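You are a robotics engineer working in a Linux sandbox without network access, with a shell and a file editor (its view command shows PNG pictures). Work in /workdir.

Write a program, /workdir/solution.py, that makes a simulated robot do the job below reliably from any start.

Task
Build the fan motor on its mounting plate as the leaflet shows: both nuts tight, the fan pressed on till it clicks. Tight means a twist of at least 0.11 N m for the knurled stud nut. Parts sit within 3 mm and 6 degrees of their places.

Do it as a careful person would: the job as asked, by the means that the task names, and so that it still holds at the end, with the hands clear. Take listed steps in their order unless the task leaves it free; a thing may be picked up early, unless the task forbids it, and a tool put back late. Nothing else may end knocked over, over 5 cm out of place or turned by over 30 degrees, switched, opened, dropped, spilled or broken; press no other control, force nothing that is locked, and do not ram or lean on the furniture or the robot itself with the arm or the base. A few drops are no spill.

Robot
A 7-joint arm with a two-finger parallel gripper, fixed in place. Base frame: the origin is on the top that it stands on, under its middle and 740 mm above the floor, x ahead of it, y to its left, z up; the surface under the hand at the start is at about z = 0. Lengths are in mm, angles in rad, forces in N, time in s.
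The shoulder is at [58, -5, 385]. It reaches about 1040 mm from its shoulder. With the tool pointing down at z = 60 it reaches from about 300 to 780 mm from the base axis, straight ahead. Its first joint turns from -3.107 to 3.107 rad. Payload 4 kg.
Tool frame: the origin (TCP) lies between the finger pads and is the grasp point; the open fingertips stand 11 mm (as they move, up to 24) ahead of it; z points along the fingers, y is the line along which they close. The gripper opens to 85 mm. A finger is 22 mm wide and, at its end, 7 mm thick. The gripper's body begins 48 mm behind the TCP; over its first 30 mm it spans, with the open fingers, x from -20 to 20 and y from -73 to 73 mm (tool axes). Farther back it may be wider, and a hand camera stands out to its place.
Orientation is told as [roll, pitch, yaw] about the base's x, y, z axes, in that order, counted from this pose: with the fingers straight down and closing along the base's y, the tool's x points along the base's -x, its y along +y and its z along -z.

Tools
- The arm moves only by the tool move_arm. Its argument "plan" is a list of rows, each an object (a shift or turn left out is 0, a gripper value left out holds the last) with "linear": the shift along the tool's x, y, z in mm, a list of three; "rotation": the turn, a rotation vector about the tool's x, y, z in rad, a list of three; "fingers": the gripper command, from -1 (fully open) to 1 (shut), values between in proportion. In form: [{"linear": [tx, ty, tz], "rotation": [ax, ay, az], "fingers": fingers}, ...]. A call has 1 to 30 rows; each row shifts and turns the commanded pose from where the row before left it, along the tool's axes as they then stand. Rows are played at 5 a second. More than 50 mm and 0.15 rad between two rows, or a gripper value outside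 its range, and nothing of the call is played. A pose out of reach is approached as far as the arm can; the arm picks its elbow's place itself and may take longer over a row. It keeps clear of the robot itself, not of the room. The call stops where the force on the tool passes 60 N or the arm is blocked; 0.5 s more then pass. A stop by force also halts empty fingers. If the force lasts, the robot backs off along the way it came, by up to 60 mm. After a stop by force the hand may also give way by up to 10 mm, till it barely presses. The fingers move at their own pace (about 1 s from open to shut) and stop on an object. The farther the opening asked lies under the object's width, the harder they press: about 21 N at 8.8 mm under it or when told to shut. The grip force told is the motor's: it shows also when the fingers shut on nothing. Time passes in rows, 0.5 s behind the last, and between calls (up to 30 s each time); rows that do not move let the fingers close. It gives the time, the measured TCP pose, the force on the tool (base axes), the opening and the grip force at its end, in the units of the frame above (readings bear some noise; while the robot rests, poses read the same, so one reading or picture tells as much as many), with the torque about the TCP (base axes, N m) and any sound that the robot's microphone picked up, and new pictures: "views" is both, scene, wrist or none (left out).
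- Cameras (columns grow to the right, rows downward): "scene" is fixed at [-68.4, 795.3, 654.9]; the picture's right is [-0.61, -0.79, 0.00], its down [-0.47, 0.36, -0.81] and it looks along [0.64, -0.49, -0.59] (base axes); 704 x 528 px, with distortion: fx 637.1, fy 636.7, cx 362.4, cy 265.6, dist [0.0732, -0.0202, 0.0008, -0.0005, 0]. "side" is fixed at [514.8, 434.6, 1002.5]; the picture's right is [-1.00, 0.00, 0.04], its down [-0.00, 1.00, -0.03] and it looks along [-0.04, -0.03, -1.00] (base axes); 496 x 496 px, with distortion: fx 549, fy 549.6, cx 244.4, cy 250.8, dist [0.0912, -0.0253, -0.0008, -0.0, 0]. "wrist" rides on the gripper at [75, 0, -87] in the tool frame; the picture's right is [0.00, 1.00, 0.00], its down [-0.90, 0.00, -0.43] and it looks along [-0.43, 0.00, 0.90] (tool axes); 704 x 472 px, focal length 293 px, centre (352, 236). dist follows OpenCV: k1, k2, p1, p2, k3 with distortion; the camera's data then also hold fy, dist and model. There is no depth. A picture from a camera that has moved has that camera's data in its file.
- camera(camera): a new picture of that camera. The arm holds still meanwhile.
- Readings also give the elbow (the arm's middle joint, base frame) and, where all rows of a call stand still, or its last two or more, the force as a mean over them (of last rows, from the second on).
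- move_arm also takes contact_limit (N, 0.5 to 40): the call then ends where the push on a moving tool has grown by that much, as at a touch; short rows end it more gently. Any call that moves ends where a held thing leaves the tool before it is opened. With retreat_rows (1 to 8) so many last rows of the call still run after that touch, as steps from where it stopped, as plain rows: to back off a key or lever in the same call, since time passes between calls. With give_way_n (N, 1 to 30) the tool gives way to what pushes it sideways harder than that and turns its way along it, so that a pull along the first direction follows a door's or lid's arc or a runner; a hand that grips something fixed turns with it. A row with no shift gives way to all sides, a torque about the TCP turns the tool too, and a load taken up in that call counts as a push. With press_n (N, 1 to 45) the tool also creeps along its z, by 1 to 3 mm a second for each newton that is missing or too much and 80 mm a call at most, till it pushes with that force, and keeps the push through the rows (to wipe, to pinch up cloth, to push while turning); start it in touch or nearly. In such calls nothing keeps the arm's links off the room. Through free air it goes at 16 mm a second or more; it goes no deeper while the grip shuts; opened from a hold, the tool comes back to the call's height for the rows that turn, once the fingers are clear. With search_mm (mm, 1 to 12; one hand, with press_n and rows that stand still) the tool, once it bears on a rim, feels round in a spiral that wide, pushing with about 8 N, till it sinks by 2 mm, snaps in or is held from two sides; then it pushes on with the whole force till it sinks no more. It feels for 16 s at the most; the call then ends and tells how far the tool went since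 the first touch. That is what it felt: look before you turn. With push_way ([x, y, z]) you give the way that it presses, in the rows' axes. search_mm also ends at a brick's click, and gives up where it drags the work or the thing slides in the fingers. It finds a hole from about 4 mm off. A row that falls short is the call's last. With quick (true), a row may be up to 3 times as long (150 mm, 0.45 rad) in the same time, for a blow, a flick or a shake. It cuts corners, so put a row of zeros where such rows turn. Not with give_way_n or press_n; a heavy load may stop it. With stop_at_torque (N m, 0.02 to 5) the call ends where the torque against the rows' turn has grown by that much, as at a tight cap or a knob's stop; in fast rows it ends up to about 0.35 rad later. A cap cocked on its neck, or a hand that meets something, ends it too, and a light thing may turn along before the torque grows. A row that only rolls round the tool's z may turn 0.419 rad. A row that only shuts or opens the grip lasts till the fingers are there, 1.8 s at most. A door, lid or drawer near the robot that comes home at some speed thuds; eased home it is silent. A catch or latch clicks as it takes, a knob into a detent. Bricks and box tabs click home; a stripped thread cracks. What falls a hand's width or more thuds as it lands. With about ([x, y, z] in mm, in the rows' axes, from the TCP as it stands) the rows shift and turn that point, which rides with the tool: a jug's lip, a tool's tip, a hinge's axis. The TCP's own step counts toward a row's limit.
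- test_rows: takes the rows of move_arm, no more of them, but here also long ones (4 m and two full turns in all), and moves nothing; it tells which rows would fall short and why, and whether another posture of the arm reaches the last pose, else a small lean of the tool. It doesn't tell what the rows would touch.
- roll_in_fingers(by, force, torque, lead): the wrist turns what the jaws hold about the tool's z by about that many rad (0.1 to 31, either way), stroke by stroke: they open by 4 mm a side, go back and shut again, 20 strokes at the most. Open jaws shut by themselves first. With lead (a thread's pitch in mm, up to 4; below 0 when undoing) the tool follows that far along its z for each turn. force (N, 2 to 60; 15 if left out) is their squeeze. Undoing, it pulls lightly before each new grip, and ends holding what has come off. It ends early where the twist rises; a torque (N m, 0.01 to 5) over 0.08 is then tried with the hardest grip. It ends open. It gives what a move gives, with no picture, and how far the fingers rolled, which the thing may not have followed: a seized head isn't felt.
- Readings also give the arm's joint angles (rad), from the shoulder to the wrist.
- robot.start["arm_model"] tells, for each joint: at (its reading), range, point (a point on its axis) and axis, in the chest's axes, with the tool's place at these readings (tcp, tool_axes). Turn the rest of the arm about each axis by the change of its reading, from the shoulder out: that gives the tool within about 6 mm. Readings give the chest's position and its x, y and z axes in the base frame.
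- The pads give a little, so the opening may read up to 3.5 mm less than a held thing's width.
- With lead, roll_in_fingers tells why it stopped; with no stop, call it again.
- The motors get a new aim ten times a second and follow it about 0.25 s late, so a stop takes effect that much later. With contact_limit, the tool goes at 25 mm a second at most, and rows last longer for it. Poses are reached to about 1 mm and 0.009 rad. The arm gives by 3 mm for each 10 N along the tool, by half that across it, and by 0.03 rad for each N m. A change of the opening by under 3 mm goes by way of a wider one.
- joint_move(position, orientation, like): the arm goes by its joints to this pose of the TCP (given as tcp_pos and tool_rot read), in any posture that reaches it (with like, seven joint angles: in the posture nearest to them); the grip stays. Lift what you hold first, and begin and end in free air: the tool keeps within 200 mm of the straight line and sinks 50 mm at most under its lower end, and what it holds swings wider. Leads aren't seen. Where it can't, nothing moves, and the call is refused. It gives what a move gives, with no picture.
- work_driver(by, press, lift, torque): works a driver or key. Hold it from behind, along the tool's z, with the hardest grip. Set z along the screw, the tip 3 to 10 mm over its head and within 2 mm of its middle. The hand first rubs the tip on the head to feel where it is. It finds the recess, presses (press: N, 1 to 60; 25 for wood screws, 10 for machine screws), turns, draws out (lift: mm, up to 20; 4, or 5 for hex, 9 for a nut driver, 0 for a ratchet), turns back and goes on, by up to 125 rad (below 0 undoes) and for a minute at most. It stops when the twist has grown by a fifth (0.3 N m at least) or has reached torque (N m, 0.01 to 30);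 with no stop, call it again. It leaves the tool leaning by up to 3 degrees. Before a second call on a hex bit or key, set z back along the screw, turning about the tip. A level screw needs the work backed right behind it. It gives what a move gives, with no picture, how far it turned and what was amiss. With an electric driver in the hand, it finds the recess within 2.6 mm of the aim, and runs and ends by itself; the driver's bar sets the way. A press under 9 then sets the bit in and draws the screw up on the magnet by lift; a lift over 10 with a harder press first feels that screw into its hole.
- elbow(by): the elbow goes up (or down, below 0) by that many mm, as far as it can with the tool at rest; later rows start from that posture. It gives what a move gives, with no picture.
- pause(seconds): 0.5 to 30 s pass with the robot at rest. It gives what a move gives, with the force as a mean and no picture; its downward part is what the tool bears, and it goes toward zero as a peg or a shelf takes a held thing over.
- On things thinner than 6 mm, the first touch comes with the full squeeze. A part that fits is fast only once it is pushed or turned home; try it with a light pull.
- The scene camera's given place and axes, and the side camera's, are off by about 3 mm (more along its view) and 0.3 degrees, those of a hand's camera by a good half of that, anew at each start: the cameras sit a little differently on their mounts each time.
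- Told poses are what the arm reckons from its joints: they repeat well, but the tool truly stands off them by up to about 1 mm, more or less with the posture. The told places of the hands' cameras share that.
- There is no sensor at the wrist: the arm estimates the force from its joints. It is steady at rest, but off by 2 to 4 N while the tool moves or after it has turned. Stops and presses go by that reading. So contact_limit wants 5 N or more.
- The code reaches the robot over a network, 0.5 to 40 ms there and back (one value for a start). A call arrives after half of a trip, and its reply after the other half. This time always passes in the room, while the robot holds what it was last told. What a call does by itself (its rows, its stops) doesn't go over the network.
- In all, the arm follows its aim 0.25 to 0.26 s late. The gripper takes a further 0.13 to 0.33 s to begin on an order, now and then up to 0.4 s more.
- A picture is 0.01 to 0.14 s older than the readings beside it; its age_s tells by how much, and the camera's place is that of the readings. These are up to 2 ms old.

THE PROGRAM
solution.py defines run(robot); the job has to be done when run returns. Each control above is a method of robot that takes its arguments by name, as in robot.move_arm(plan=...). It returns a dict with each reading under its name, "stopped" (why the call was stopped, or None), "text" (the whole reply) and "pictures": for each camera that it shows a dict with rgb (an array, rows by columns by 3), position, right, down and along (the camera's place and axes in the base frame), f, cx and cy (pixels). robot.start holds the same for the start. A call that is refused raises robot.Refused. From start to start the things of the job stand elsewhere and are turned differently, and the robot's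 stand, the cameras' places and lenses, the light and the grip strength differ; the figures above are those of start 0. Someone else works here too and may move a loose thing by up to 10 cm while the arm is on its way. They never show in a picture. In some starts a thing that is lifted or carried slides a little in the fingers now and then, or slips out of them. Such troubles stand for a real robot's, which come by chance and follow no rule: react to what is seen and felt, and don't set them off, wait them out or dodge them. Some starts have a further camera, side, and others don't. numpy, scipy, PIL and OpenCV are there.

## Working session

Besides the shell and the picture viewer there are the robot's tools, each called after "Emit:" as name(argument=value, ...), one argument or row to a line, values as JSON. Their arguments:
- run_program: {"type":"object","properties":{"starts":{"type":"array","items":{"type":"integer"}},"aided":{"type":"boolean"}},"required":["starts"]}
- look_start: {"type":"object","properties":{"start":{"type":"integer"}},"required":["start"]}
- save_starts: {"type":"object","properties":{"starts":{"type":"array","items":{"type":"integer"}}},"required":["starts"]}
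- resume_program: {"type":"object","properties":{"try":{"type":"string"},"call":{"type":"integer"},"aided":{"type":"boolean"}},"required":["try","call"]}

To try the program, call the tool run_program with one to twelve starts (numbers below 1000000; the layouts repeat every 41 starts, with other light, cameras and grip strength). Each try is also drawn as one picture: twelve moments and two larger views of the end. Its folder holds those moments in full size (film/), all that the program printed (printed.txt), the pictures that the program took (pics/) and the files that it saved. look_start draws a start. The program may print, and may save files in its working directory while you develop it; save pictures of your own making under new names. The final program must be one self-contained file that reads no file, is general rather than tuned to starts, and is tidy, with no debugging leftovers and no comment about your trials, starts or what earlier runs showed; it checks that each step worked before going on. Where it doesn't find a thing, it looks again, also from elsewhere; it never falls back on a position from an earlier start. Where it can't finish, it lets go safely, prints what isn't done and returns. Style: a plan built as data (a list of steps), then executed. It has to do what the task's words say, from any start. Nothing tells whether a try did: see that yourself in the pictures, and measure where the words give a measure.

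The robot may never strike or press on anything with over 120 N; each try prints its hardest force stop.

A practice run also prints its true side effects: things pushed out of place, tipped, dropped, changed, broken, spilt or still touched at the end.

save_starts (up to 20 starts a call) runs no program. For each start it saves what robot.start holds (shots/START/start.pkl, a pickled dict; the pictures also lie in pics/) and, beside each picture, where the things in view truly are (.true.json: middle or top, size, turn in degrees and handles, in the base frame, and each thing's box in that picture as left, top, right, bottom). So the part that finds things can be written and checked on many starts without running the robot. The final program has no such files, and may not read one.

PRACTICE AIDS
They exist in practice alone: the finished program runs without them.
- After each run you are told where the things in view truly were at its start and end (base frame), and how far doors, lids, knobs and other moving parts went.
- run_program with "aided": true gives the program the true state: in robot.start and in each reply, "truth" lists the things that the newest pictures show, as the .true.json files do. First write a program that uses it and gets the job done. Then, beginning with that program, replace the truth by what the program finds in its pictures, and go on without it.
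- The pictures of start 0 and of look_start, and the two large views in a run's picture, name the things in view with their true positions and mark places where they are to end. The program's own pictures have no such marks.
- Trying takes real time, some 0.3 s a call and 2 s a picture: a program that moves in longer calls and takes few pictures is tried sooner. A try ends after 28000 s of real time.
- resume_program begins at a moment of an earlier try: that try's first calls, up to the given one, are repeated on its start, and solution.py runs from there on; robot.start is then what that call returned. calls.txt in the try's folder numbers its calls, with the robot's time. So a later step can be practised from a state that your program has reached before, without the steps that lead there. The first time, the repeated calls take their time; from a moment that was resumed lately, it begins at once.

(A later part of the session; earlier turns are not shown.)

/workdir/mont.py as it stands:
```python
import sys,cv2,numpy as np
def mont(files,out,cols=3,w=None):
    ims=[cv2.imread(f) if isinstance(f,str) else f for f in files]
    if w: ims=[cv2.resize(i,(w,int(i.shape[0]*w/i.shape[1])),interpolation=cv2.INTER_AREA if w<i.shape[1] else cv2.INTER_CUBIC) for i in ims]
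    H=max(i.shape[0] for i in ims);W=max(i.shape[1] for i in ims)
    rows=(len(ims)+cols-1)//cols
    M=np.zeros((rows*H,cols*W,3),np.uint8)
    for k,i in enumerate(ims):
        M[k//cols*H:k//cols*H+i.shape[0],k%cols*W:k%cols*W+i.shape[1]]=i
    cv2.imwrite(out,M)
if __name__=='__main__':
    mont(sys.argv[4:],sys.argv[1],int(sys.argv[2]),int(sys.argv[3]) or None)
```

View /workdir/v/a.png

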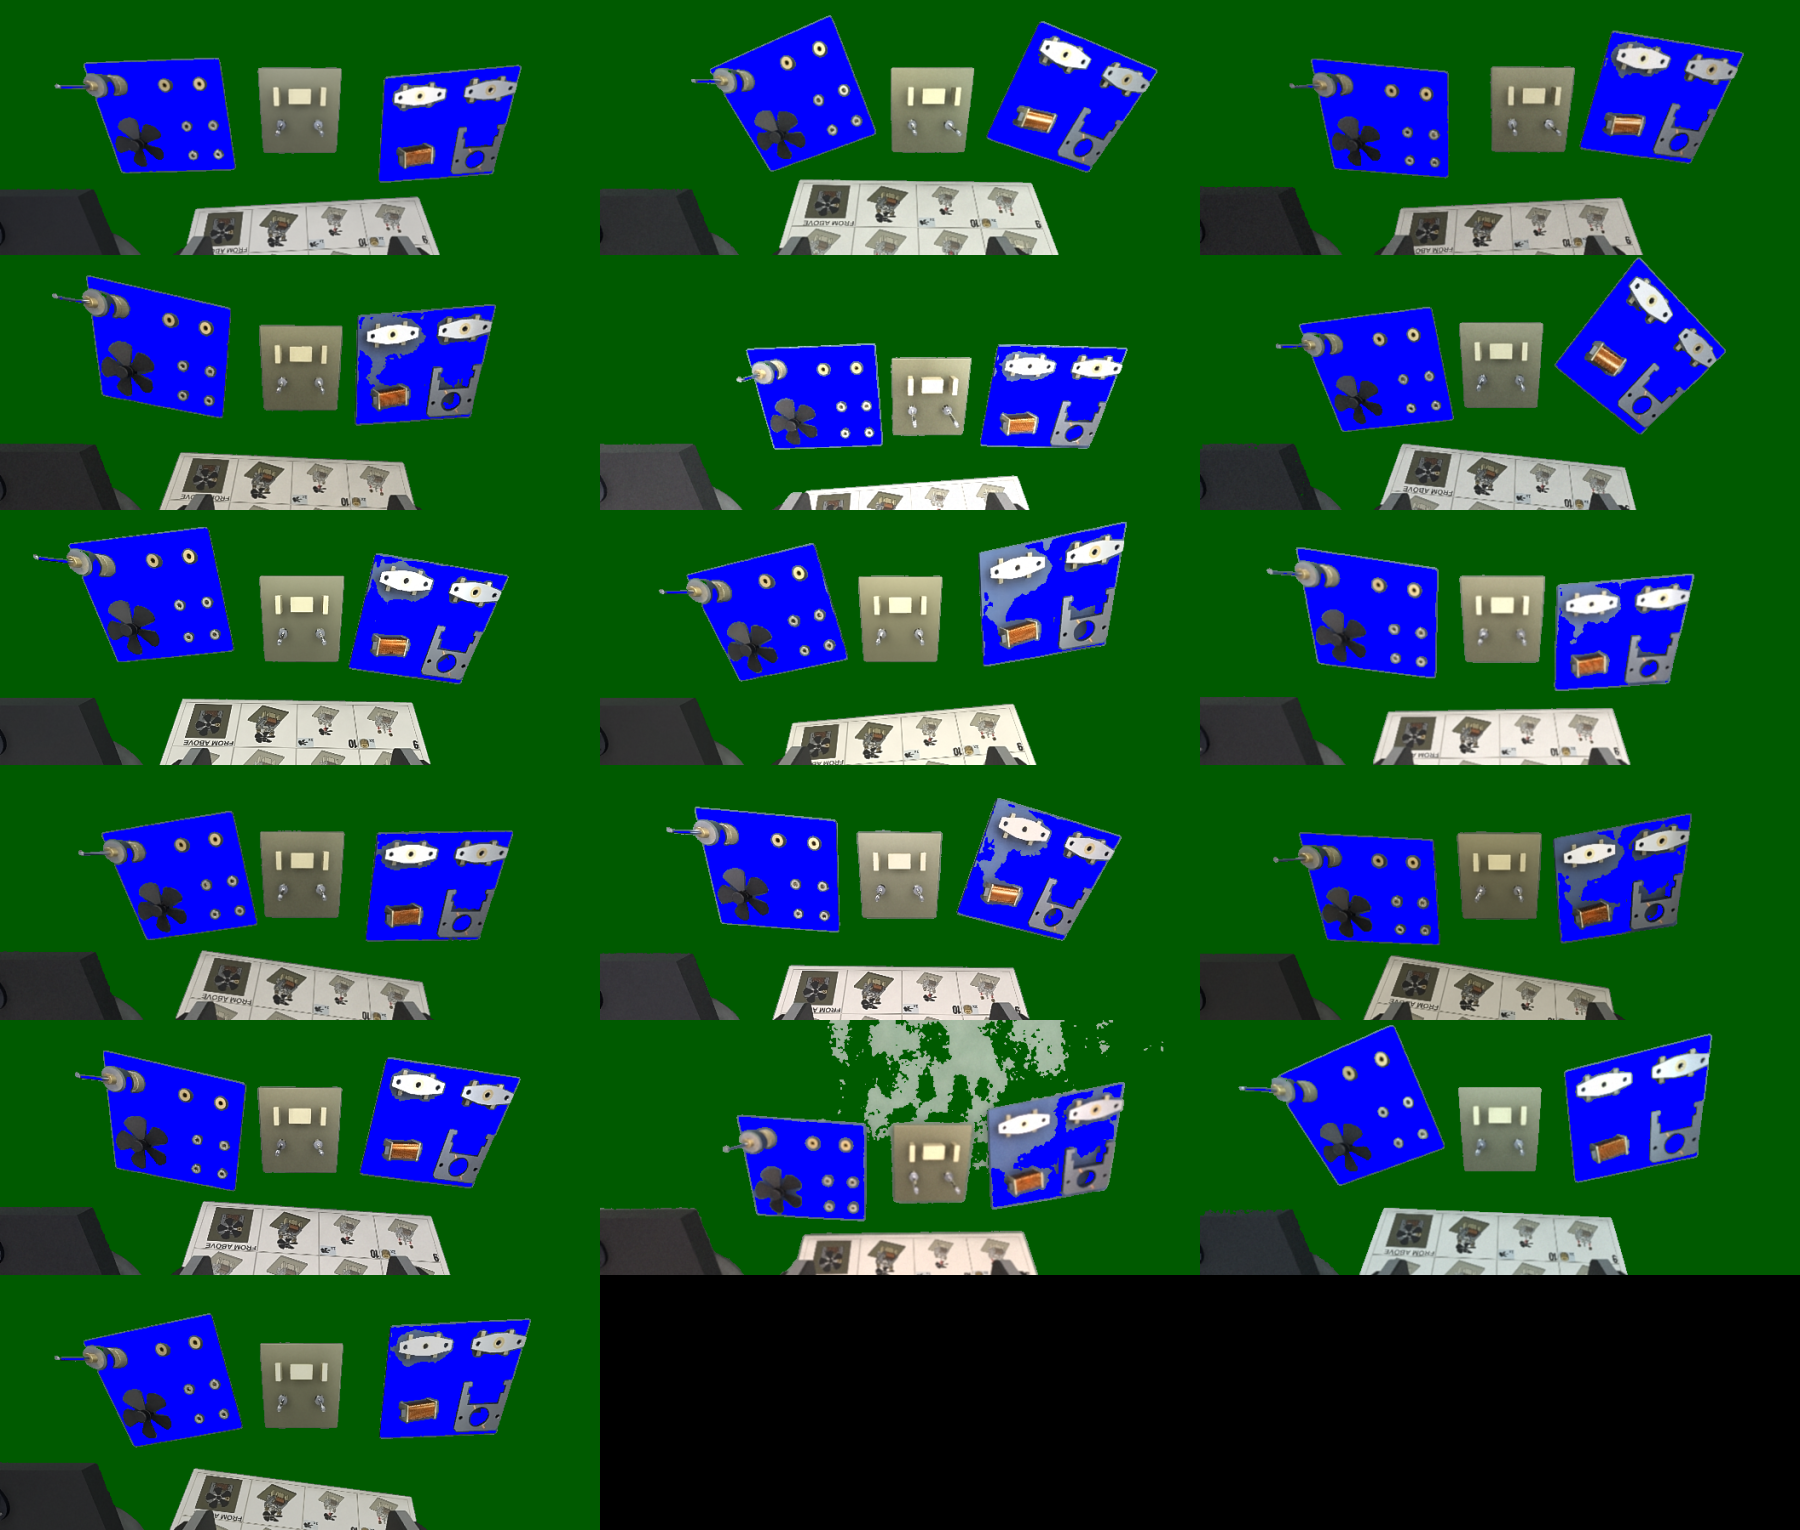

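```bash
cd /workdir && ls && wc -l src/* && cat src/a_geometry.py src/b_parts.py
```

```text
base0.py
base1.py
cal.pkl
dev.py
dev1.py
job2.py
mont.py
pics
runs
shots
solution.py
src
start0
survey.py
t1.py
t2.py
t3.py
t4.py
tools.py
v
  154 src/a_geometry.py
   84 src/b_parts.py
  179 src/c_vision.py
  417 total
from collections import namedtuple

import cv2
import numpy as np
from scipy.spatial.transform import Rotation

# ---------------------------------------------------------------- geometry

X, Y, Z = np.eye(3)
DOWN = np.diag([-1.0, 1.0, -1.0])


def turn(axis, angle=1.0):
    return Rotation.from_rotvec(np.asarray(axis, float) * angle).as_matrix()


def rotvec(rot):
    return Rotation.from_matrix(rot).as_rotvec()


def norm(v):
    return np.linalg.norm(v, axis=-1)


def unit(v):
    return v / np.maximum(norm(v), 1e-9)[..., None]


class Pose:
    """A rigid placement; called on points, it carries them to the outer frame."""

    def __init__(self, pos=(0, 0, 0), rot=np.eye(3)):
        self.pos, self.rot = np.array(pos, float), rot

    def __call__(self, points):
        return np.asarray(points) @ self.rot.T + self.pos

    def __matmul__(self, other):
        return Pose(self(other.pos), self.rot @ other.rot)

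    def __add__(self, shift):
        return Pose(self.pos + shift, self.rot)

    def inverse(self):
        return Pose(-self.pos @ self.rot, self.rot.T)

    def at_height(self, z):
        return Pose([*self.pos[:2], z], self.rot)

    @property
    def yaw(self):
        return np.arctan2(-self.rot[0, 1], self.rot[1, 1])

    @property
    def tilt(self):
        return np.arccos(np.clip(self.rot[2, 2], -1, 1))


Prism = namedtuple("Prism", "outline low high holes marks pose matt", defaults=((), (), Pose(), False))
ROUND = 36


def disc(diameter, x=0.0):
    angles = np.arange(ROUND) * 2 * np.pi / ROUND
    return np.c_[np.cos(angles), np.sin(angles)] * diameter / 2 + [x, 0]


def box(x0, x1, y0, y1):
    return np.array([(x0, y0), (x1, y0), (x1, y1), (x0, y1)], float)


def mirrored(*right_half):
    return np.array([*right_half, *[(-x, y) for x, y in reversed(right_half)]], float)


def prism_edges(prism, spacing=2.0):
    """Samples along a prism's edges: point, tangent and the two faces' normals."""
    samples = []
    loops = [prism.outline, *(hole[::-1] for hole in prism.holes), *prism.marks]
    for loop in loops:
        corners = np.c_[loop, np.zeros(len(loop))]
        sides = np.roll(corners, -1, 0) - corners
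        tangents = unit(sides)
        normals = np.cross(tangents, Z)
        ends = np.cumsum(norm(sides))
        count = max(16, int(ends[-1] / spacing))
        for along in (np.arange(count) + 0.5) * ends[-1] / count:
            i = np.searchsorted(ends, along)
            point = corners[i] + sides[i] + tangents[i] * (along - ends[i])
            samples.append((point + prism.high * Z, tangents[i], normals[i], Z))
            samples.append((point + prism.low * Z, tangents[i], normals[i], -Z))
        if loop is prism.outline:
            for z in np.arange(prism.low + 1.5, prism.high - 1, spacing):
                samples += [(c + z * Z, Z, normals[i - 1], normals[i]) for i, c in enumerate(corners)]
    samples = np.array(samples) @ prism.pose.rot.T
    samples[:, 0] += prism.pose.pos
    return samples


def prism_points(prism):
    """Points that fill a prism, a millimetre apart."""
    low = np.floor(prism.outline.min(0))
    mask = np.zeros(np.ceil((prism.outline.max(0) - low) * 4 + 1).astype(int)[::-1], np.uint8)
    cv2.fillPoly(mask, [np.int32(np.round((loop - low) * 4)) for loop in (prism.outline, *prism.holes)], 1)
    flat = np.argwhere(mask[::4, ::4].T) + low
    heights = np.linspace(prism.low + 0.4, prism.high - 0.4, int(prism.high - prism.low) + 1)
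    return prism.pose(np.c_[np.tile(flat, (len(heights), 1)), np.repeat(heights, len(flat))])


class Shape:
    """A solid made of prisms, with the edges that a camera can see on it."""

    def __init__(self, *prisms):
        self.prisms = prisms
        self.points = np.concatenate([prism_points(p) for p in prisms])
        self.low = np.floor(self.points.min(0)) - 2
        self.size = np.ptp(self.points, axis=0)
        self.middle = self.points.min(0) + self.size / 2
        self.cells = np.zeros((self.size + 6).astype(int), bool)
        self.cells[tuple(np.round(self.points - self.low).astype(int).T)] = True
        edges = [prism_edges(p) for p in prisms]
        matt = np.repeat([p.matt for p in prisms], [len(e) for e in edges])
        edges = np.concatenate(edges)
        outer = ~self.holds(self.beside(edges))
        self.edges, self.matt = edges[outer], matt[outer]

    @staticmethod
    def beside(edges):
        return edges[:, 0] + 1.2 * unit(edges[:, 2] + edges[:, 3])

    def holds(self, points):
        cells = np.clip((points - self.low + 0.5).astype(int), 0, np.array(self.cells.shape) - 1)
        return self.cells[cells[..., 0], cells[..., 1], cells[..., 2]]

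    def hides(self, points, eye):
        steps = np.arange(0.5, norm(self.size), 1.5)[:, None, None]
        return self.holds(points + steps * unit(eye - points)).any(0)

    def outline(self, pose, eye, exact=True):
        """Points and tangents, in the base frame, of the visible rims of upward faces."""
        eye, up = pose.inverse()(eye), pose.rot[2]
        point, tangent, first, second = self.edges.transpose(1, 0, 2)
        sight = eye - point
        smooth = (first * second).sum(1) > 0.97
        grazed = ((first * sight).sum(1) * (second * sight).sum(1) < 0) & (abs(tangent @ up) < 0.7)
        edges = self.edges[np.where(smooth | self.matt, grazed, np.maximum(first @ up, second @ up) > 0.5)]
        if exact:
            edges = edges[~self.hides(self.beside(edges), eye)]
        return pose(edges[:, 0]), edges[:, 1] @ pose.rot.T

    def placed(self, pose):
        return [p._replace(pose=pose @ p.pose) for p in self.prisms]


# ---------------------------------------------------------------- the parts and the plan

STUD = 29
STUD_TOP = 104
SHAFT_TOP = 126
TABLE, BOARD, PLATE_TOP = 0, 8, 10
STUD_HOLES = [disc(6, -STUD), disc(6, STUD)]
BLADE = np.array([(8, -4.1), (34.2, -16), (40.1, -9.4), (42.2, 0), (40.1, 9.4), (34.2, 16), (8, 4.1)])
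ON_SIDE = turn(Y, np.pi / 2)

# period: the turn after which the part looks the same (0 for a round one)
# stock: the height of its foot where it is laid out
# grip: how it is held upright; fallen: how it is held when it has tipped over
Part = namedtuple("Part", "name shape period stock grip fallen", defaults=(None, None))
# rot: how the part lies; the fingers then close along y, across this width, on this point of it
Grip = namedtuple("Grip", "width point rot", defaults=(np.eye(3),))

PLATE = Part("mounting plate", Shape(
    Prism(box(-61.8, 61.8, -47.9, 79.8), 0.8, PLATE_TOP, matt=True),
    Prism(box(30, 37, 30, 54), PLATE_TOP, 47.7),
    Prism(box(-37, -30, 30, 54), PLATE_TOP, 47.7),
    Prism(box(-16, 16, 32, 52), PLATE_TOP, 40.7),
    *(Prism(disc(14, x), PLATE_TOP, 26) for x in (-STUD, STUD)),
    *(Prism(disc(4.5, x), PLATE_TOP, STUD_TOP) for x in (-STUD, STUD)),
), 2 * np.pi, TABLE)

BRACKET = Part("bearing bracket", Shape(
    Prism(mirrored((8, -12.3), (37.2, -6.2), (37.2, 6.2), (8, 12.3)), 0, 8, [*STUD_HOLES, disc(7)], [disc(14.8)]),
), np.pi, 15, Grip(24, (0, 0, 1.5)))

SPACER = Part("spacer", Shape(
    Prism(disc(12.8), 0, 14, [disc(6.2)]),
), 0, BOARD, Grip(13, (0, 0, 6.5)), Grip(13, (0, 0, 7), ON_SIDE))

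FRAME = Part("frame", Shape(
    Prism(mirrored((31.1, -22.4), (36.2, -17.2), (36.2, 54.2), (24, 54.2), (24, 48.2), (28.2, 48.2),
                   (28.2, 35.8), (24, 35.8), (24, 20)), 0, 18, [*STUD_HOLES, disc(32)]),
), 2 * np.pi, BOARD, Grip(42, (0, -1.1, 7)))

COIL = Part("coil", Shape(
    Prism(box(20.1, 22.1, -13, 13), 0, 32),
    Prism(box(-22.1, -20.1, -13, 13), 0, 32),
    Prism(box(-28, 28, -5.9, 5.9), 7.2, 24.8),
    Prism(box(-20, 20, -11.6, 11.6), 4, 28),
), np.pi, BOARD, Grip(26, (0, 0, 22)), Grip(56, (0, 0, 16), turn(Z, np.pi / 2) @ turn(X, np.pi / 2)))

ROTOR = Part("rotor", Shape(
    Prism(disc(4.4), 0, 106),
    Prism(disc(12), 14.6, 58.4),
    Prism(disc(27.7), 24.6, 48.4),
), 0, 10, Grip(6, (0, 0, 66)), Grip(6, (0, 0, 80), ON_SIDE))

NUT = Part("nut", Shape(
    Prism(disc(15.5), 0, 12, [disc(6.2)]),
), 0, BOARD, Grip(16, (0, 0, 6.5)), Grip(16, (0, 0, 6), ON_SIDE))

FAN = Part("fan", Shape(
    Prism(disc(16), 0, 26),
    *(Prism(BLADE, -0.6, 0.6, pose=Pose(6.2 * Z, turn(Z, 0.4 * np.pi * k + np.pi) @ turn(X, 0.315)))
      for k in range(5)),
), 0.4 * np.pi, BOARD, Grip(18, (0, 0, 19)))

# seat: the place of the part's foot on the plate; entries: the heights at which it meets a pin or a bore
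Step = namedtuple("Step", "action what part seat entries", defaults=((),))

PLAN = [
    Step("mount", "the lower bracket", BRACKET, (0, 0, 26), [STUD_TOP]),
    Step("mount", "the first lower spacer", SPACER, (STUD, 0, 34), [STUD_TOP]),
    Step("mount", "the second lower spacer", SPACER, (-STUD, 0, 34), [STUD_TOP]),
    Step("mount", "the frame", FRAME, (0, 0, 48), [STUD_TOP]),
    Step("mount", "the coil", COIL, (0, 42, 41), [59]),
    Step("mount", "the rotor", ROTOR, (0, 0, 20), [42, 34]),
    Step("mount", "the first upper spacer", SPACER, (STUD, 0, 66), [STUD_TOP]),
    Step("mount", "the second upper spacer", SPACER, (-STUD, 0, 66), [STUD_TOP]),
    Step("mount", "the upper bracket", BRACKET, (0, 0, 80), [SHAFT_TOP, STUD_TOP]),
    Step("mount", "the first nut", NUT, (STUD, 0, 93), [STUD_TOP]),
    Step("tighten", "the first nut", NUT, (STUD, 0, 88)),
    Step("mount", "the second nut", NUT, (-STUD, 0, 93), [STUD_TOP]),
    Step("tighten", "the second nut", NUT, (-STUD, 0, 88)),
    Step("mount", "the fan", FAN, (0, 0, 114), [SHAFT_TOP]),
    Step("press", "the fan", FAN, (0, 0, 114)),
]
```

```bash
cd /workdir && cat src/c_vision.py dev.py t4.py
```

```text
# ---------------------------------------------------------------- seeing

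def fingertip(opening):
    """How far the fingertips stand ahead of the TCP."""
    return np.sqrt(57.5 ** 2 - (opening / 2 - 5.5) ** 2) - 33


class View:
    """A picture of the hand camera, with the pose that it was taken from."""

    def __init__(self, picture, tool, opening, mount_error):
        self.tool, self.opening = tool, opening
        axes = np.array([picture["right"], picture["down"], picture["along"]], float).T
        self.told = Pose(picture["position"], axes)
        self.correct(mount_error)
        self.focal = picture["f"]
        self.centre = np.array([picture["cx"], picture["cy"]]) - 0.5
        rgb = cv2.GaussianBlur(np.asarray(picture["rgb"], np.float32), (0, 0), 0.7)
        grey = rgb.mean(2, keepdims=True)
        self.image = grey + 2.5 * (rgb - grey)
        self.size = np.array(rgb.shape[1::-1])
        red, green, blue = cv2.GaussianBlur(rgb, (0, 0), 0.7).transpose(2, 0, 1)
        self.board = (blue > 1.6 * red + 4) & (blue > 1.25 * green)
        self.ground = self.board | (green > 1.13 * red + 2) & (green > blue)

    def correct(self, mount_error):
        self.mount_error = mount_error
        self.camera = self.told @ Pose(mount_error[:3], turn(mount_error[3:]))

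    def project(self, points):
        seen = self.camera.inverse()(points)
        return self.centre + self.focal * seen[..., :2] / np.maximum(seen[..., 2:], 1)

    def on_plane(self, pixels, z):
        flat = (np.asarray(pixels) - self.centre) / self.focal
        rays = flat @ self.camera.rot[:, :2].T + self.camera.rot[:, 2]
        return self.camera.pos + rays * (z - self.camera.pos[2]) / np.minimum(rays[..., 2:], -0.01)

    def shows(self, points):
        """Which points are in the picture and not behind the gripper."""
        pixels = self.project(points)
        shown = ((pixels > 4) & (pixels < self.size - 5)).all(-1)
        to_tool = self.tool.inverse()
        eye = to_tool(self.camera.pos)
        rays = to_tool(points) - eye
        for x in (13, 0, -13):
            share = (x - eye[0]) / np.minimum(rays[..., 0], -1e-6)
            y, z = eye[1] + share * rays[..., 1], eye[2] + share * rays[..., 2]
            finger = (abs(y) > self.opening / 2 - 1) & (z < fingertip(self.opening) + 3)
            shown &= ~((share < 1) & (finger | (z < -35)))
        return shown

    def lookup(self, layer, points):
        column, row = np.clip(np.round(self.project(points)).astype(int), 0, self.size - 1).T
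        return layer[row, column].T

    def edges(self, shape, pose, blockers=(), exact=True):
        """The shape's visible edge points, their pixels and the edges' normals in the picture."""
        points, tangents = shape.outline(pose, self.camera.pos, exact)
        if exact:
            keep = self.shows(points)
            for other, place in blockers:
                inside = place.inverse()
                keep &= ~other.hides(inside(points + Z), inside(self.camera.pos))
            points, tangents = points[keep], tangents[keep]
        pixels = self.project(points)
        return points, pixels, unit(self.project(points + 0.1 * tangents) - pixels)[:, ::-1] * [1, -1]

    def nearest_edges(self, pixels, normals, reach):
        """How far along each normal the picture has an edge, and how strong that is."""
        steps = np.arange(-reach - 1, reach + 1.01, 0.5)
        profile = 0
        for side in (-1, 0, 1):
            at = np.float32((pixels + side * normals[:, ::-1] * [1, -1])[:, None] + steps[:, None] * normals[:, None])
            profile = profile + cv2.remap(self.image, at, None, cv2.INTER_CUBIC, borderMode=cv2.BORDER_REPLICATE) / 3
        slope, steps = norm(profile[:, 2:] - profile[:, :-2]), steps[2:-2]
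        before, here, after = slope[:, :-2], slope[:, 1:-1], slope[:, 2:]
        strength = np.where((here >= before) & (here > after), here, 0)
        offset = steps + np.clip(0.25 * (before - after) / np.minimum(before - 2 * here + after, -1e-6), -0.5, 0.5)
        best = np.arange(len(pixels)), np.argmax(np.sqrt(strength) * np.exp(-(steps / reach) ** 2), 1)
        return offset[best], strength[best]

    def edge_directions(self):
        """For each pixel, twice its edge's direction as a complex number no longer than 1."""
        slope = (cv2.Sobel(self.image, -1, 1, 0) + 1j * cv2.Sobel(self.image, -1, 0, 1)) / 8
        return ((slope ** 2).sum(2) / ((abs(slope) ** 2).sum(2) + 100)).astype(np.complex64)


Match = namedtuple("Match", "score pose")


def fit(views, shape, pose, slack, blockers=(), reach=5, mount_slack=np.zeros(6)):
    """Moves a shape till its edges lie on the pictures' edges.

    slack holds the uncertainty of its shift and turn, mount_slack that of the camera on the hand.
    The score is the share of its edges that the pictures bear out.
    """
    scale, change, score = np.r_[slack, mount_slack], np.zeros(12), 0
    mount_error = views[0].mount_error
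    for reach in (reach, reach, 0.5 * reach + 1, 3, 2, 2):
        now = Pose(pose.pos + change[:3], turn(change[3:6]) @ pose.rot)
        rows = []
        for view in views:
            view.correct(mount_error + change[6:])
            points, pixels, normals = view.edges(shape, now, blockers)
            if len(points) >= 8:
                seen = view.camera.inverse()(points)
                local = view.focal / seen[:, 2:] * np.c_[normals, -(normals * seen[:, :2]).sum(1) / seen[:, 2]]
                pull = local @ view.camera.rot.T
                offset, strength = view.nearest_edges(pixels, normals, reach)
                rows.append(np.c_[offset, strength, pull, np.cross(points - now.pos, pull),
                                  -local, -np.cross(seen, local)])
        if not rows:
            return Match(0, pose)
        rows = np.concatenate(rows)
        offset, strength, slopes = rows[:, 0], rows[:, 1] ** 2, rows[:, 2:]
        score = np.mean(strength / (strength + 36) * np.exp(-(offset / 0.8) ** 2))
        weighted = slopes.T * scale[:, None] * strength / (strength + 100) / (1 + (4 * offset / reach) ** 2)
        change = scale * np.linalg.solve(weighted @ (slopes * scale) + np.eye(12),
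                                         weighted @ (offset + slopes @ change))
    return Match(score, Pose(pose.pos + change[:3], turn(change[3:6]) @ pose.rot))


def best(matches):
    return max(matches, key=lambda match: match.score)


def flat_slack(part, pose, shift=5, lift=0):
    """The uncertainty of a part that rests on something level."""
    return [shift, shift, lift, 0, 0, 0.02 * shift if part.period or pose.tilt > 1 else 0]


def resting(part, rot, floor):
    """The height of a part's origin when it lies on a floor, turned by rot."""
    return floor if rot[2, 2] > 0.9 else floor + 0.5 - (part.shape.points @ rot[2]).min()


def detect(view, part, floor, rot=np.eye(3), count=10, tile=48):
    """The best matches, all over a picture, of a part that rests on a floor."""
    shape, height = part.shape, resting(part, rot, floor)
    period = part.period if rot[2, 2] > 0.9 else 2 * np.pi
    extent = np.ptp(shape.edges[:, 0] @ rot.T, axis=0)
    radius = norm(extent[:2]) / 2
    level = np.median(shape.outline(Pose(height * Z, rot), 1000 * Z)[0][:, 2])
    yaw_step = min(3.5 * (view.camera.pos[2] - level) / view.focal / radius, 0.25)
    rots = [turn(Z, yaw) @ rot for yaw in np.linspace(0, period, int(period / yaw_step) + 1, endpoint=False)]
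    directions = view.edge_directions().ravel()
    shifts = np.mgrid[0:tile:2, 0:tile:2].reshape(2, -1).T - tile // 2

    def under(pixel, rot):
        return Pose(view.on_plane(pixel, level) - rot @ shape.middle, rot).at_height(height)

    found = []
    for column, row in np.mgrid[0:view.size[0]:tile, 0:int(0.7 * view.size[1]):tile].reshape(2, -1).T:
        if np.count_nonzero(~view.ground[row:row + tile, column:column + tile]) < 8:
            continue
        middle = np.array([column, row]) + tile // 2
        for trial in rots:
            _, pixels, normals = view.edges(shape, under(middle, trial), exact=False)
            some = slice(None, None, len(pixels) // 70 + 1)
            index = (np.round(pixels[some]).astype(int) @ [1, view.size[0]]) + (shifts @ [1, view.size[0]])[:, None]
            scores = (directions.take(index, mode="clip") @ (normals[some] @ [1, -1j]) ** 2).real / index.shape[1]
            found.append((scores.max(), middle + shifts[scores.argmax()], trial))

    matches, tried = [], []
    for _, pixel, trial in sorted(found, key=lambda f: -f[0])[:30 * count]:
        pose = under(pixel, trial)
        around = np.c_[disc(2 * radius + 16), np.zeros(ROUND)] + view.on_plane(pixel, level)
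        known = any(norm(pose.pos - p.pos) < 8 and norm(pose.rot[0] - p.rot[0]) < 0.4 for p in tried)
        if not known and len(tried) < count and view.lookup(view.ground, around).mean() > 0.3:
            tried.append(pose)
            matches.append(fit([view], shape, pose, flat_slack(part, pose), reach=4))
    distinct = []
    for match in sorted(matches, key=lambda m: -m.score):
        if all(norm(match.pose(shape.middle) - m.pose(shape.middle)) > 0.8 * extent[:2].min() for m in distinct):
            distinct.append(match)
    return distinct


import os; os.environ['OPENBLAS_NUM_THREADS']='1'
import pickle,glob,time,sys
for f in sorted(glob.glob('/workdir/src/[a-z]_*.py')): exec(compile(open(f).read(),f,'exec'))
from mont import mont
np.set_printoptions(precision=2,suppress=True,linewidth=200)
def load(d): return {p['name']:p for p in pickle.load(open(d+'/log.pkl','rb'))[::-1]}
RUNS=sorted(glob.glob('/workdir/runs/014_*'))+[f'/workdir/runs/013_start{s}' for s in (1,3,8,12)]
CAL=pickle.load(open('/workdir/cal.pkl','rb'))
def truth(p,n): return [t for t in p['truth'] if n in t['name'] and ('board' in n or 'board' not in t['name'])]
PARTS=dict(bracket=BRACKET,spacer=SPACER,frame=FRAME,coil=COIL,rotor=ROTOR,nut=NUT,fan=FAN,plate=PLATE)
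def tpose(t,n):
    R=turn(Z,np.radians(t['yaw']+180)); return Pose(np.array([*t['centre'][:2],t['foot_top_z'][0]])+R@{'fan':[2,0,0],'frame':[0,-15.9,0],'plate':[0,-16,0]}.get(n,[0,0,0]),R)
def V(p,e=np.zeros(6)):
    v=View(p,Pose(p['tcp'],p['R']),p['w'],e[:6]); v.rgb=p['rgb']; return v
def draw(v,items,k=1,box=None):
    im=cv2.resize(np.ascontiguousarray(v.rgb[:,:,::-1]),None,fx=k,fy=k,interpolation=cv2.INTER_CUBIC)
    for it in items:
        for u in v.edges(*it)[1]: cv2.circle(im,tuple(np.int32(((u+.5)*k-.5)*8)),6,(0,0,255),-1,cv2.LINE_AA,3)
    if box is not None:
        c=np.clip(v.project(box[0]),box[1],v.size-box[1]).astype(int); im=im[(c[1]-box[1])*k:(c[1]+box[1])*k,(c[0]-box[1])*k:(c[0]+box[1])*k]
    return im
from dev import *
from multiprocessing import Pool
def one(d):
    L=load(d); M,pp,e=CAL[d]; out=[]
    rb='rotor board' if 'rotor board' in L else 'boardr'; cb='core board' if 'core board' in L else 'boardc'
    for vn,n in [('survey','plate'),(cb,'bracket'),(cb,'frame'),(cb,'coil'),(rb,'spacer'),(rb,'nut'),(rb,'rotor'),(rb,'fan')]:
        v=V(L[vn],e*(n!='plate')); t0=time.time(); ms=detect(v,PARTS[n],PARTS[n].stock); T=[tpose(t,n) for t in truth(L[vn],n)]
        good=[m.score for m in ms if any(norm(m.pose.pos-t.pos)<5 for t in T)]; bad=[m.score for m in ms if not any(norm(m.pose.pos-t.pos)<5 for t in T)]
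        out.append(f"{n[:3]} {len(good)}/{len(T)} {min(good,default=0):.2f} {max(bad,default=0):.2f} {time.time()-t0:.0f}s")
    v=V(L['survey']); im=v.rgb[:,:,::-1].copy(); im[v.ground]=(0,90,0); im[v.board]=(255,0,0)
    return d[-7:]+' '+' | '.join(out),im[:300]
r=Pool(2).map(one,RUNS)
print('\n'.join(x[0] for x in r)); mont([x[1] for x in r],'v/a.png',3,600)
```

```bash
cd /workdir && cat solution.py
```

```text
import numpy as np, pickle, time
from scipy.spatial.transform import Rotation as Rot
R0=np.diag([-1.,1.,-1.])
def rot_of(rpy): return Rot.from_euler('xyz',rpy).as_matrix()@R0
def Rz(a): return Rot.from_euler('z',a).as_matrix()
def down(yaw,tilt=0.): return Rz(yaw)@R0@Rot.from_euler('y',tilt).as_matrix()
def tip(w): return np.sqrt(57.5**2-(w/2-5.5)**2)-33
def fing(w): return float(np.clip(1-2*w/85,-1,1))
CAM=np.array([75.,0,-87]); ALONG=np.array([-0.43,0,0.903])
SKIP=('clock','tcp_pos','tool_rot','ft_force','torque','grip_width','finger_force','joint','elbow','chest')
class Arm:
    def __init__(s,robot):
        s.r=robot; s.last=robot.start; s.log=[]; s.sync()
    def sync(s): s.ap=s.p; s.aR=s.R
    @property
    def p(s): return np.array(s.last['tcp_pos'],float)
    @property
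    def R(s): return rot_of(s.last['tool_rot'])
    def show(s,tag):
        l=s.last
        extra=[x for x in l['text'].split('\n') if not x.startswith(SKIP)]
        print(f"{l['clock']:6.1f} {tag:10s}",l['tcp_pos'],'e',np.round(s.p-s.ap,1),np.round(Rot.from_matrix(s.R@s.aR.T).as_rotvec()*1000).astype(int),'F',l['ft_force'],'T',l['torque'],'w',l['grip_width'],l['finger_force'],extra or '')
    def go(s,p,R=None,step=40,turn=0.14,w=None,tag=None,**k):
        R=s.aR if R is None else R; p=np.array(p,float)
        rv=Rot.from_matrix(s.aR.T@R).as_rotvec()
        n=int(max(1,np.ceil(np.linalg.norm(p-s.ap)/step),np.ceil(np.linalg.norm(rv)/turn)))
        rows=[];Rc=s.aR
        for i in range(n):
            rows.append({'linear':(Rc.T@(p-s.ap)/n).tolist(),'rotation':(rv/n).tolist()})
            Rc=Rc@Rot.from_rotvec(rv/n).as_matrix()
        if w is not None: rows[0]['fingers']=fing(w)
        s.ap=p; s.aR=R
        for i in range(0,len(rows),30):
            s.last=s.r.move_arm(plan=rows[i:i+30],**k)
            if s.last['stopped']: break
        if tag or s.last['stopped']: s.show(tag or 'STOP')
        if s.last['stopped']: s.sync()
        return s.last
    def z(s,z,**k): return s.go([s.ap[0],s.ap[1],z],**k)
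    def grip(s,w,tag=None):
        s.last=s.r.move_arm(plan=[{'fingers':fing(w)}])
        if tag: s.show(tag)
    def snap(s,name,cam='wrist'):
        r=s.r.camera(camera=cam); pic=dict(r['pictures'][cam]); pic['name']=name; pic['tcp']=s.p; pic['R']=s.R; pic['truth']=r.get('truth'); pic['w']=s.last['grip_width']; pic['q']=s.last['joint angles']
        s.log.append(pic); return pic
    def save(s,fn='log.pkl'): pickle.dump(s.log,open(fn,'wb'))
class Arm2(Arm):
    def go(s,p,R=None,free=True,**k):
        d=np.linalg.norm(np.array(p)-s.ap)
        l=Arm.go(s,p,R,**k)
        if free and not l['stopped']:
            if np.linalg.norm(s.p-s.ap)>4: s.show('SHORT'); s.sync()
            elif d>3:
                s.ap=s.ap+0.4*(s.p-s.ap); s.aR=Rot.from_rotvec(0.15*Rot.from_matrix(s.R@s.aR.T).as_rotvec()).as_matrix()@s.aR
        ex=[x for x in l['text'].split('\n') if not x.startswith(SKIP+('mean',))]
        if ex and not l['stopped']: print('   note',l['clock'],ex)
        return l
def run(robot):
    a=Arm2(robot)
    try: job(a,robot)
    finally: a.save()
Ry=lambda t:Rot.from_euler('y',t).as_matrix()
class Lost(Exception): pass
def job(a,robot):
    t0=time.time(); Z=np.array([0,0,1.])
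    a.z(390)
    a.last=robot.joint_move(position=[440,290,380],orientation=[0,0,-np.pi/2],like=[0.3,0.5,-0.56,1.4,0.28,1.24,0.67]); a.sync(); a.show('jm'); print(a.last['joint angles'])
    a.go([440,290,340],down(-np.pi/2)); T=a.snap('survey')['truth']
    def get(n,T): return [t for t in T if n in t['name'] and 'board' not in t['name'] and t['foot_top_z'][0]<18]
    M=np.array([*get('plate',T)[0]['centre'][:2],0])+[0,-16,0]
    for y in (-np.pi,-np.pi/2,0):
        a.go(M+[0,16,150]-Rz(y)[:,0]*(-15),down(y)); a.snap(f'plate{y:.1f}')
    for n in ('rotor board','core board'):
        c=[t for t in T if n in t['name']][0]['centre']; a.go([c[0]+20,c[1],200]); a.snap(n)
    steps=[('bracket',24,15,13,0,(0,0),26,104),('spacer',13,8,12,0,(29,0),34,104),('spacer',13,8,12,0,(-29,0),34,104),
      ('frame',42,8,11,-16.8,(0,-1.1),48,104),('coil',26,8,26,0,(0,41.6),41,59),('rotor',6,10,72,0,(0,0),20,42),
      ('spacer',13,8,12,0,(29,0),66,104),('spacer',13,8,12,0,(-29,0),66,104),('bracket',24,15,14,0,(0,0),80,126),
      ('nut',16,8,11,0,(29,0),93,104),('nut',16,8,11,0,(-29,0),93,104),('fan',18,8,23,0,(0,0),114,126)]
    for k,(n,w,foot,tz,gy,xy,seat,entry) in enumerate(steps):
      t=min(get(n,T),key=lambda t:np.hypot(t['centre'][0]-60,t['centre'][1])); T.remove(t)
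      for attempt in range(3):
       tag=f'{k}{n}'+'x'*attempt
       try:
        top=t['foot_top_z'][1]
        def pose(t):
            yaw=np.radians(t['yaw']%360-180); c=np.array([*t['centre'][:2],t['foot_top_z'][0]])
            c=c+Rz(yaw)[:,1]*gy+Rz(yaw)[:,0]*(2 if n=='fan' else 0)
            if n not in('bracket','frame','coil'): yaw=0
            dz=tz-foot if n!='bracket' or t['foot_top_z'][0]>12 else 1.5
            for lean in np.arange(0,.6,.01):
                G=Ry(-lean)@down(0); off=Z*(dz+4+5*np.sin(lean))-G[:,2]*(tip(w)-4)
                p=c+Rz(yaw)@off; R=Rz(yaw)@G
                if np.linalg.norm((p-309.5*R[:,2]-[60,0,385])[:2])<716: break
            return p,R,off,G
        def again(t,pic):
            c=[u for u in get(n,pic['truth'])]
            u=min(c,key=lambda u:np.linalg.norm(np.subtract(u['centre'],t['centre']))) if c else t
            if np.linalg.norm(np.subtract(u['centre'],t['centre']))>1.5:
                print('   MOVED',pic['name'],t['centre'],u['centre'],u['yaw'],u['tilt'])
                T[:]=[x for x in T if n not in x['name'] or 'board' in x['name']]+[x for x in c if x is not u]
            return u
        def go(*x,**kw):
            a.go(*x,**kw)
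            if a.last['grip_width']<3 or 'left the tool' in (a.last['stopped'] or ''): raise Lost()
        p,R,off,G=pose(t)
        a.go([p[0]-(25 if p[0]>660 else 0),p[1],170],R,w=85); a.go([p[0],p[1],max(top+60,130)]); t=again(t,a.snap(tag+'_hi')); p,R,off,G=pose(t)
        a.go([p[0],p[1],top+32],R,w=w+22); t=again(t,a.snap(tag+'_lo')); p,R,off,G=pose(t)
        a.go([p[0],p[1],top+32],R)
        a.go(p,R,step=5,contact_limit=10); a.grip(0); g=(a.last['grip_width'],a.last['finger_force']); a.snap(tag+'_shut')
        go(p+Z*20,step=5); go(p+Z*90); q=M+[*xy,0]+off; go([p[0]-(25 if p[0]>660 else 0),p[1],140+off[2]]); a.snap(tag+'_up'); go(q+Z*140,G)
        go(q+Z*(max(entry,104)+8)); go(q+Z*(entry+4),step=5,contact_limit=8); pic=a.snap(tag+'_hover')
        f=lambda T:[(np.round(np.array(t['centre'])-M).astype(int).tolist(),int(t['yaw']),t['tilt']) for t in T if n in t['name'] and 'board' not in t['name'] and t['foot_top_z'][0]>seat-6 and abs(t['centre'][0]-M[0]-xy[0])<20]
        h=f(pic['truth'])
        go(q+Z*(entry-4),step=1,free=False); e=a.p[2]-a.ap[2]
        if e>2.5:
            a.go(q+Z*(entry+.5),free=False)
            a.last=robot.move_arm(plan=[{}]*3,press_n=8,search_mm=3); a.show('search'); a.sync(); q[:2]=a.p[:2]
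        if k==8: a.go(q+Z*106,step=3,contact_limit=10,free=False); a.go(q+Z*100,step=1,free=False)
        a.go(q+Z*(seat+3),step=4,contact_limit=10,free=False)
        a.go(q+Z*(seat-2),step=1,contact_limit=12,free=False); sz=a.p[2]-q[2]-seat
        a.z(a.p[2],free=False); a.grip(w+5)
        print(tag,g[1],h,round(e,1),round(sz,1),end=' ')
        if n=='nut':
            c=np.array([*q[:2],92+tip(16)]); hits=''
            for s in range(40):
                a.sync(); a.go(c,down(.78),turn=.4); a.grip(0)
                if s>=16:
                    robot.pause(seconds=1.0)
                    a.last=robot.move_arm(plan=[{'rotation':[0,0,.02]}]*3,stop_at_torque=.13); hits+='X' if a.last['stopped'] else '.'
                    if 'heard' in a.last['text']: print(a.last['text'])
                a.last=robot.move_arm(plan=[{'rotation':[0,0,.38],'linear':[0,0,.1]}]*4)
                if 'heard' in a.last['text']: print(s,a.last['text'])
                a.grip(21)
                if s>=20 and s%2==0: a.snap(f'{tag}_s{s}')
                if hits[-6:].count('X')>=4: break
            print(hits,end=' '); a.sync(); a.go(c,down(0),turn=.4)
        a.z(175,step=20); a.go([q[0]-35,q[1],170],w=85); a.grip(85); pic=a.snap(tag+'_done')
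        print(f(pic['truth']),int(a.last['clock']))
        break
       except Lost:
        print(tag,'LOST at',a.p); a.z(max(a.p[2],150)); a.grip(85); a.snap(tag+'_lost'); a.go([440,290,340],down(-np.pi/2)); T=a.snap('survey')['truth']
        t=min([u for u in T if n in u['name'] and 'board' not in u['name']],key=lambda u:np.linalg.norm(np.subtract(u['centre'],t['centre']))); T.remove(t); print('   ',t['centre'],t['yaw'],t['tilt'],t['foot_top_z'])
        if t['tilt']>20: return
```

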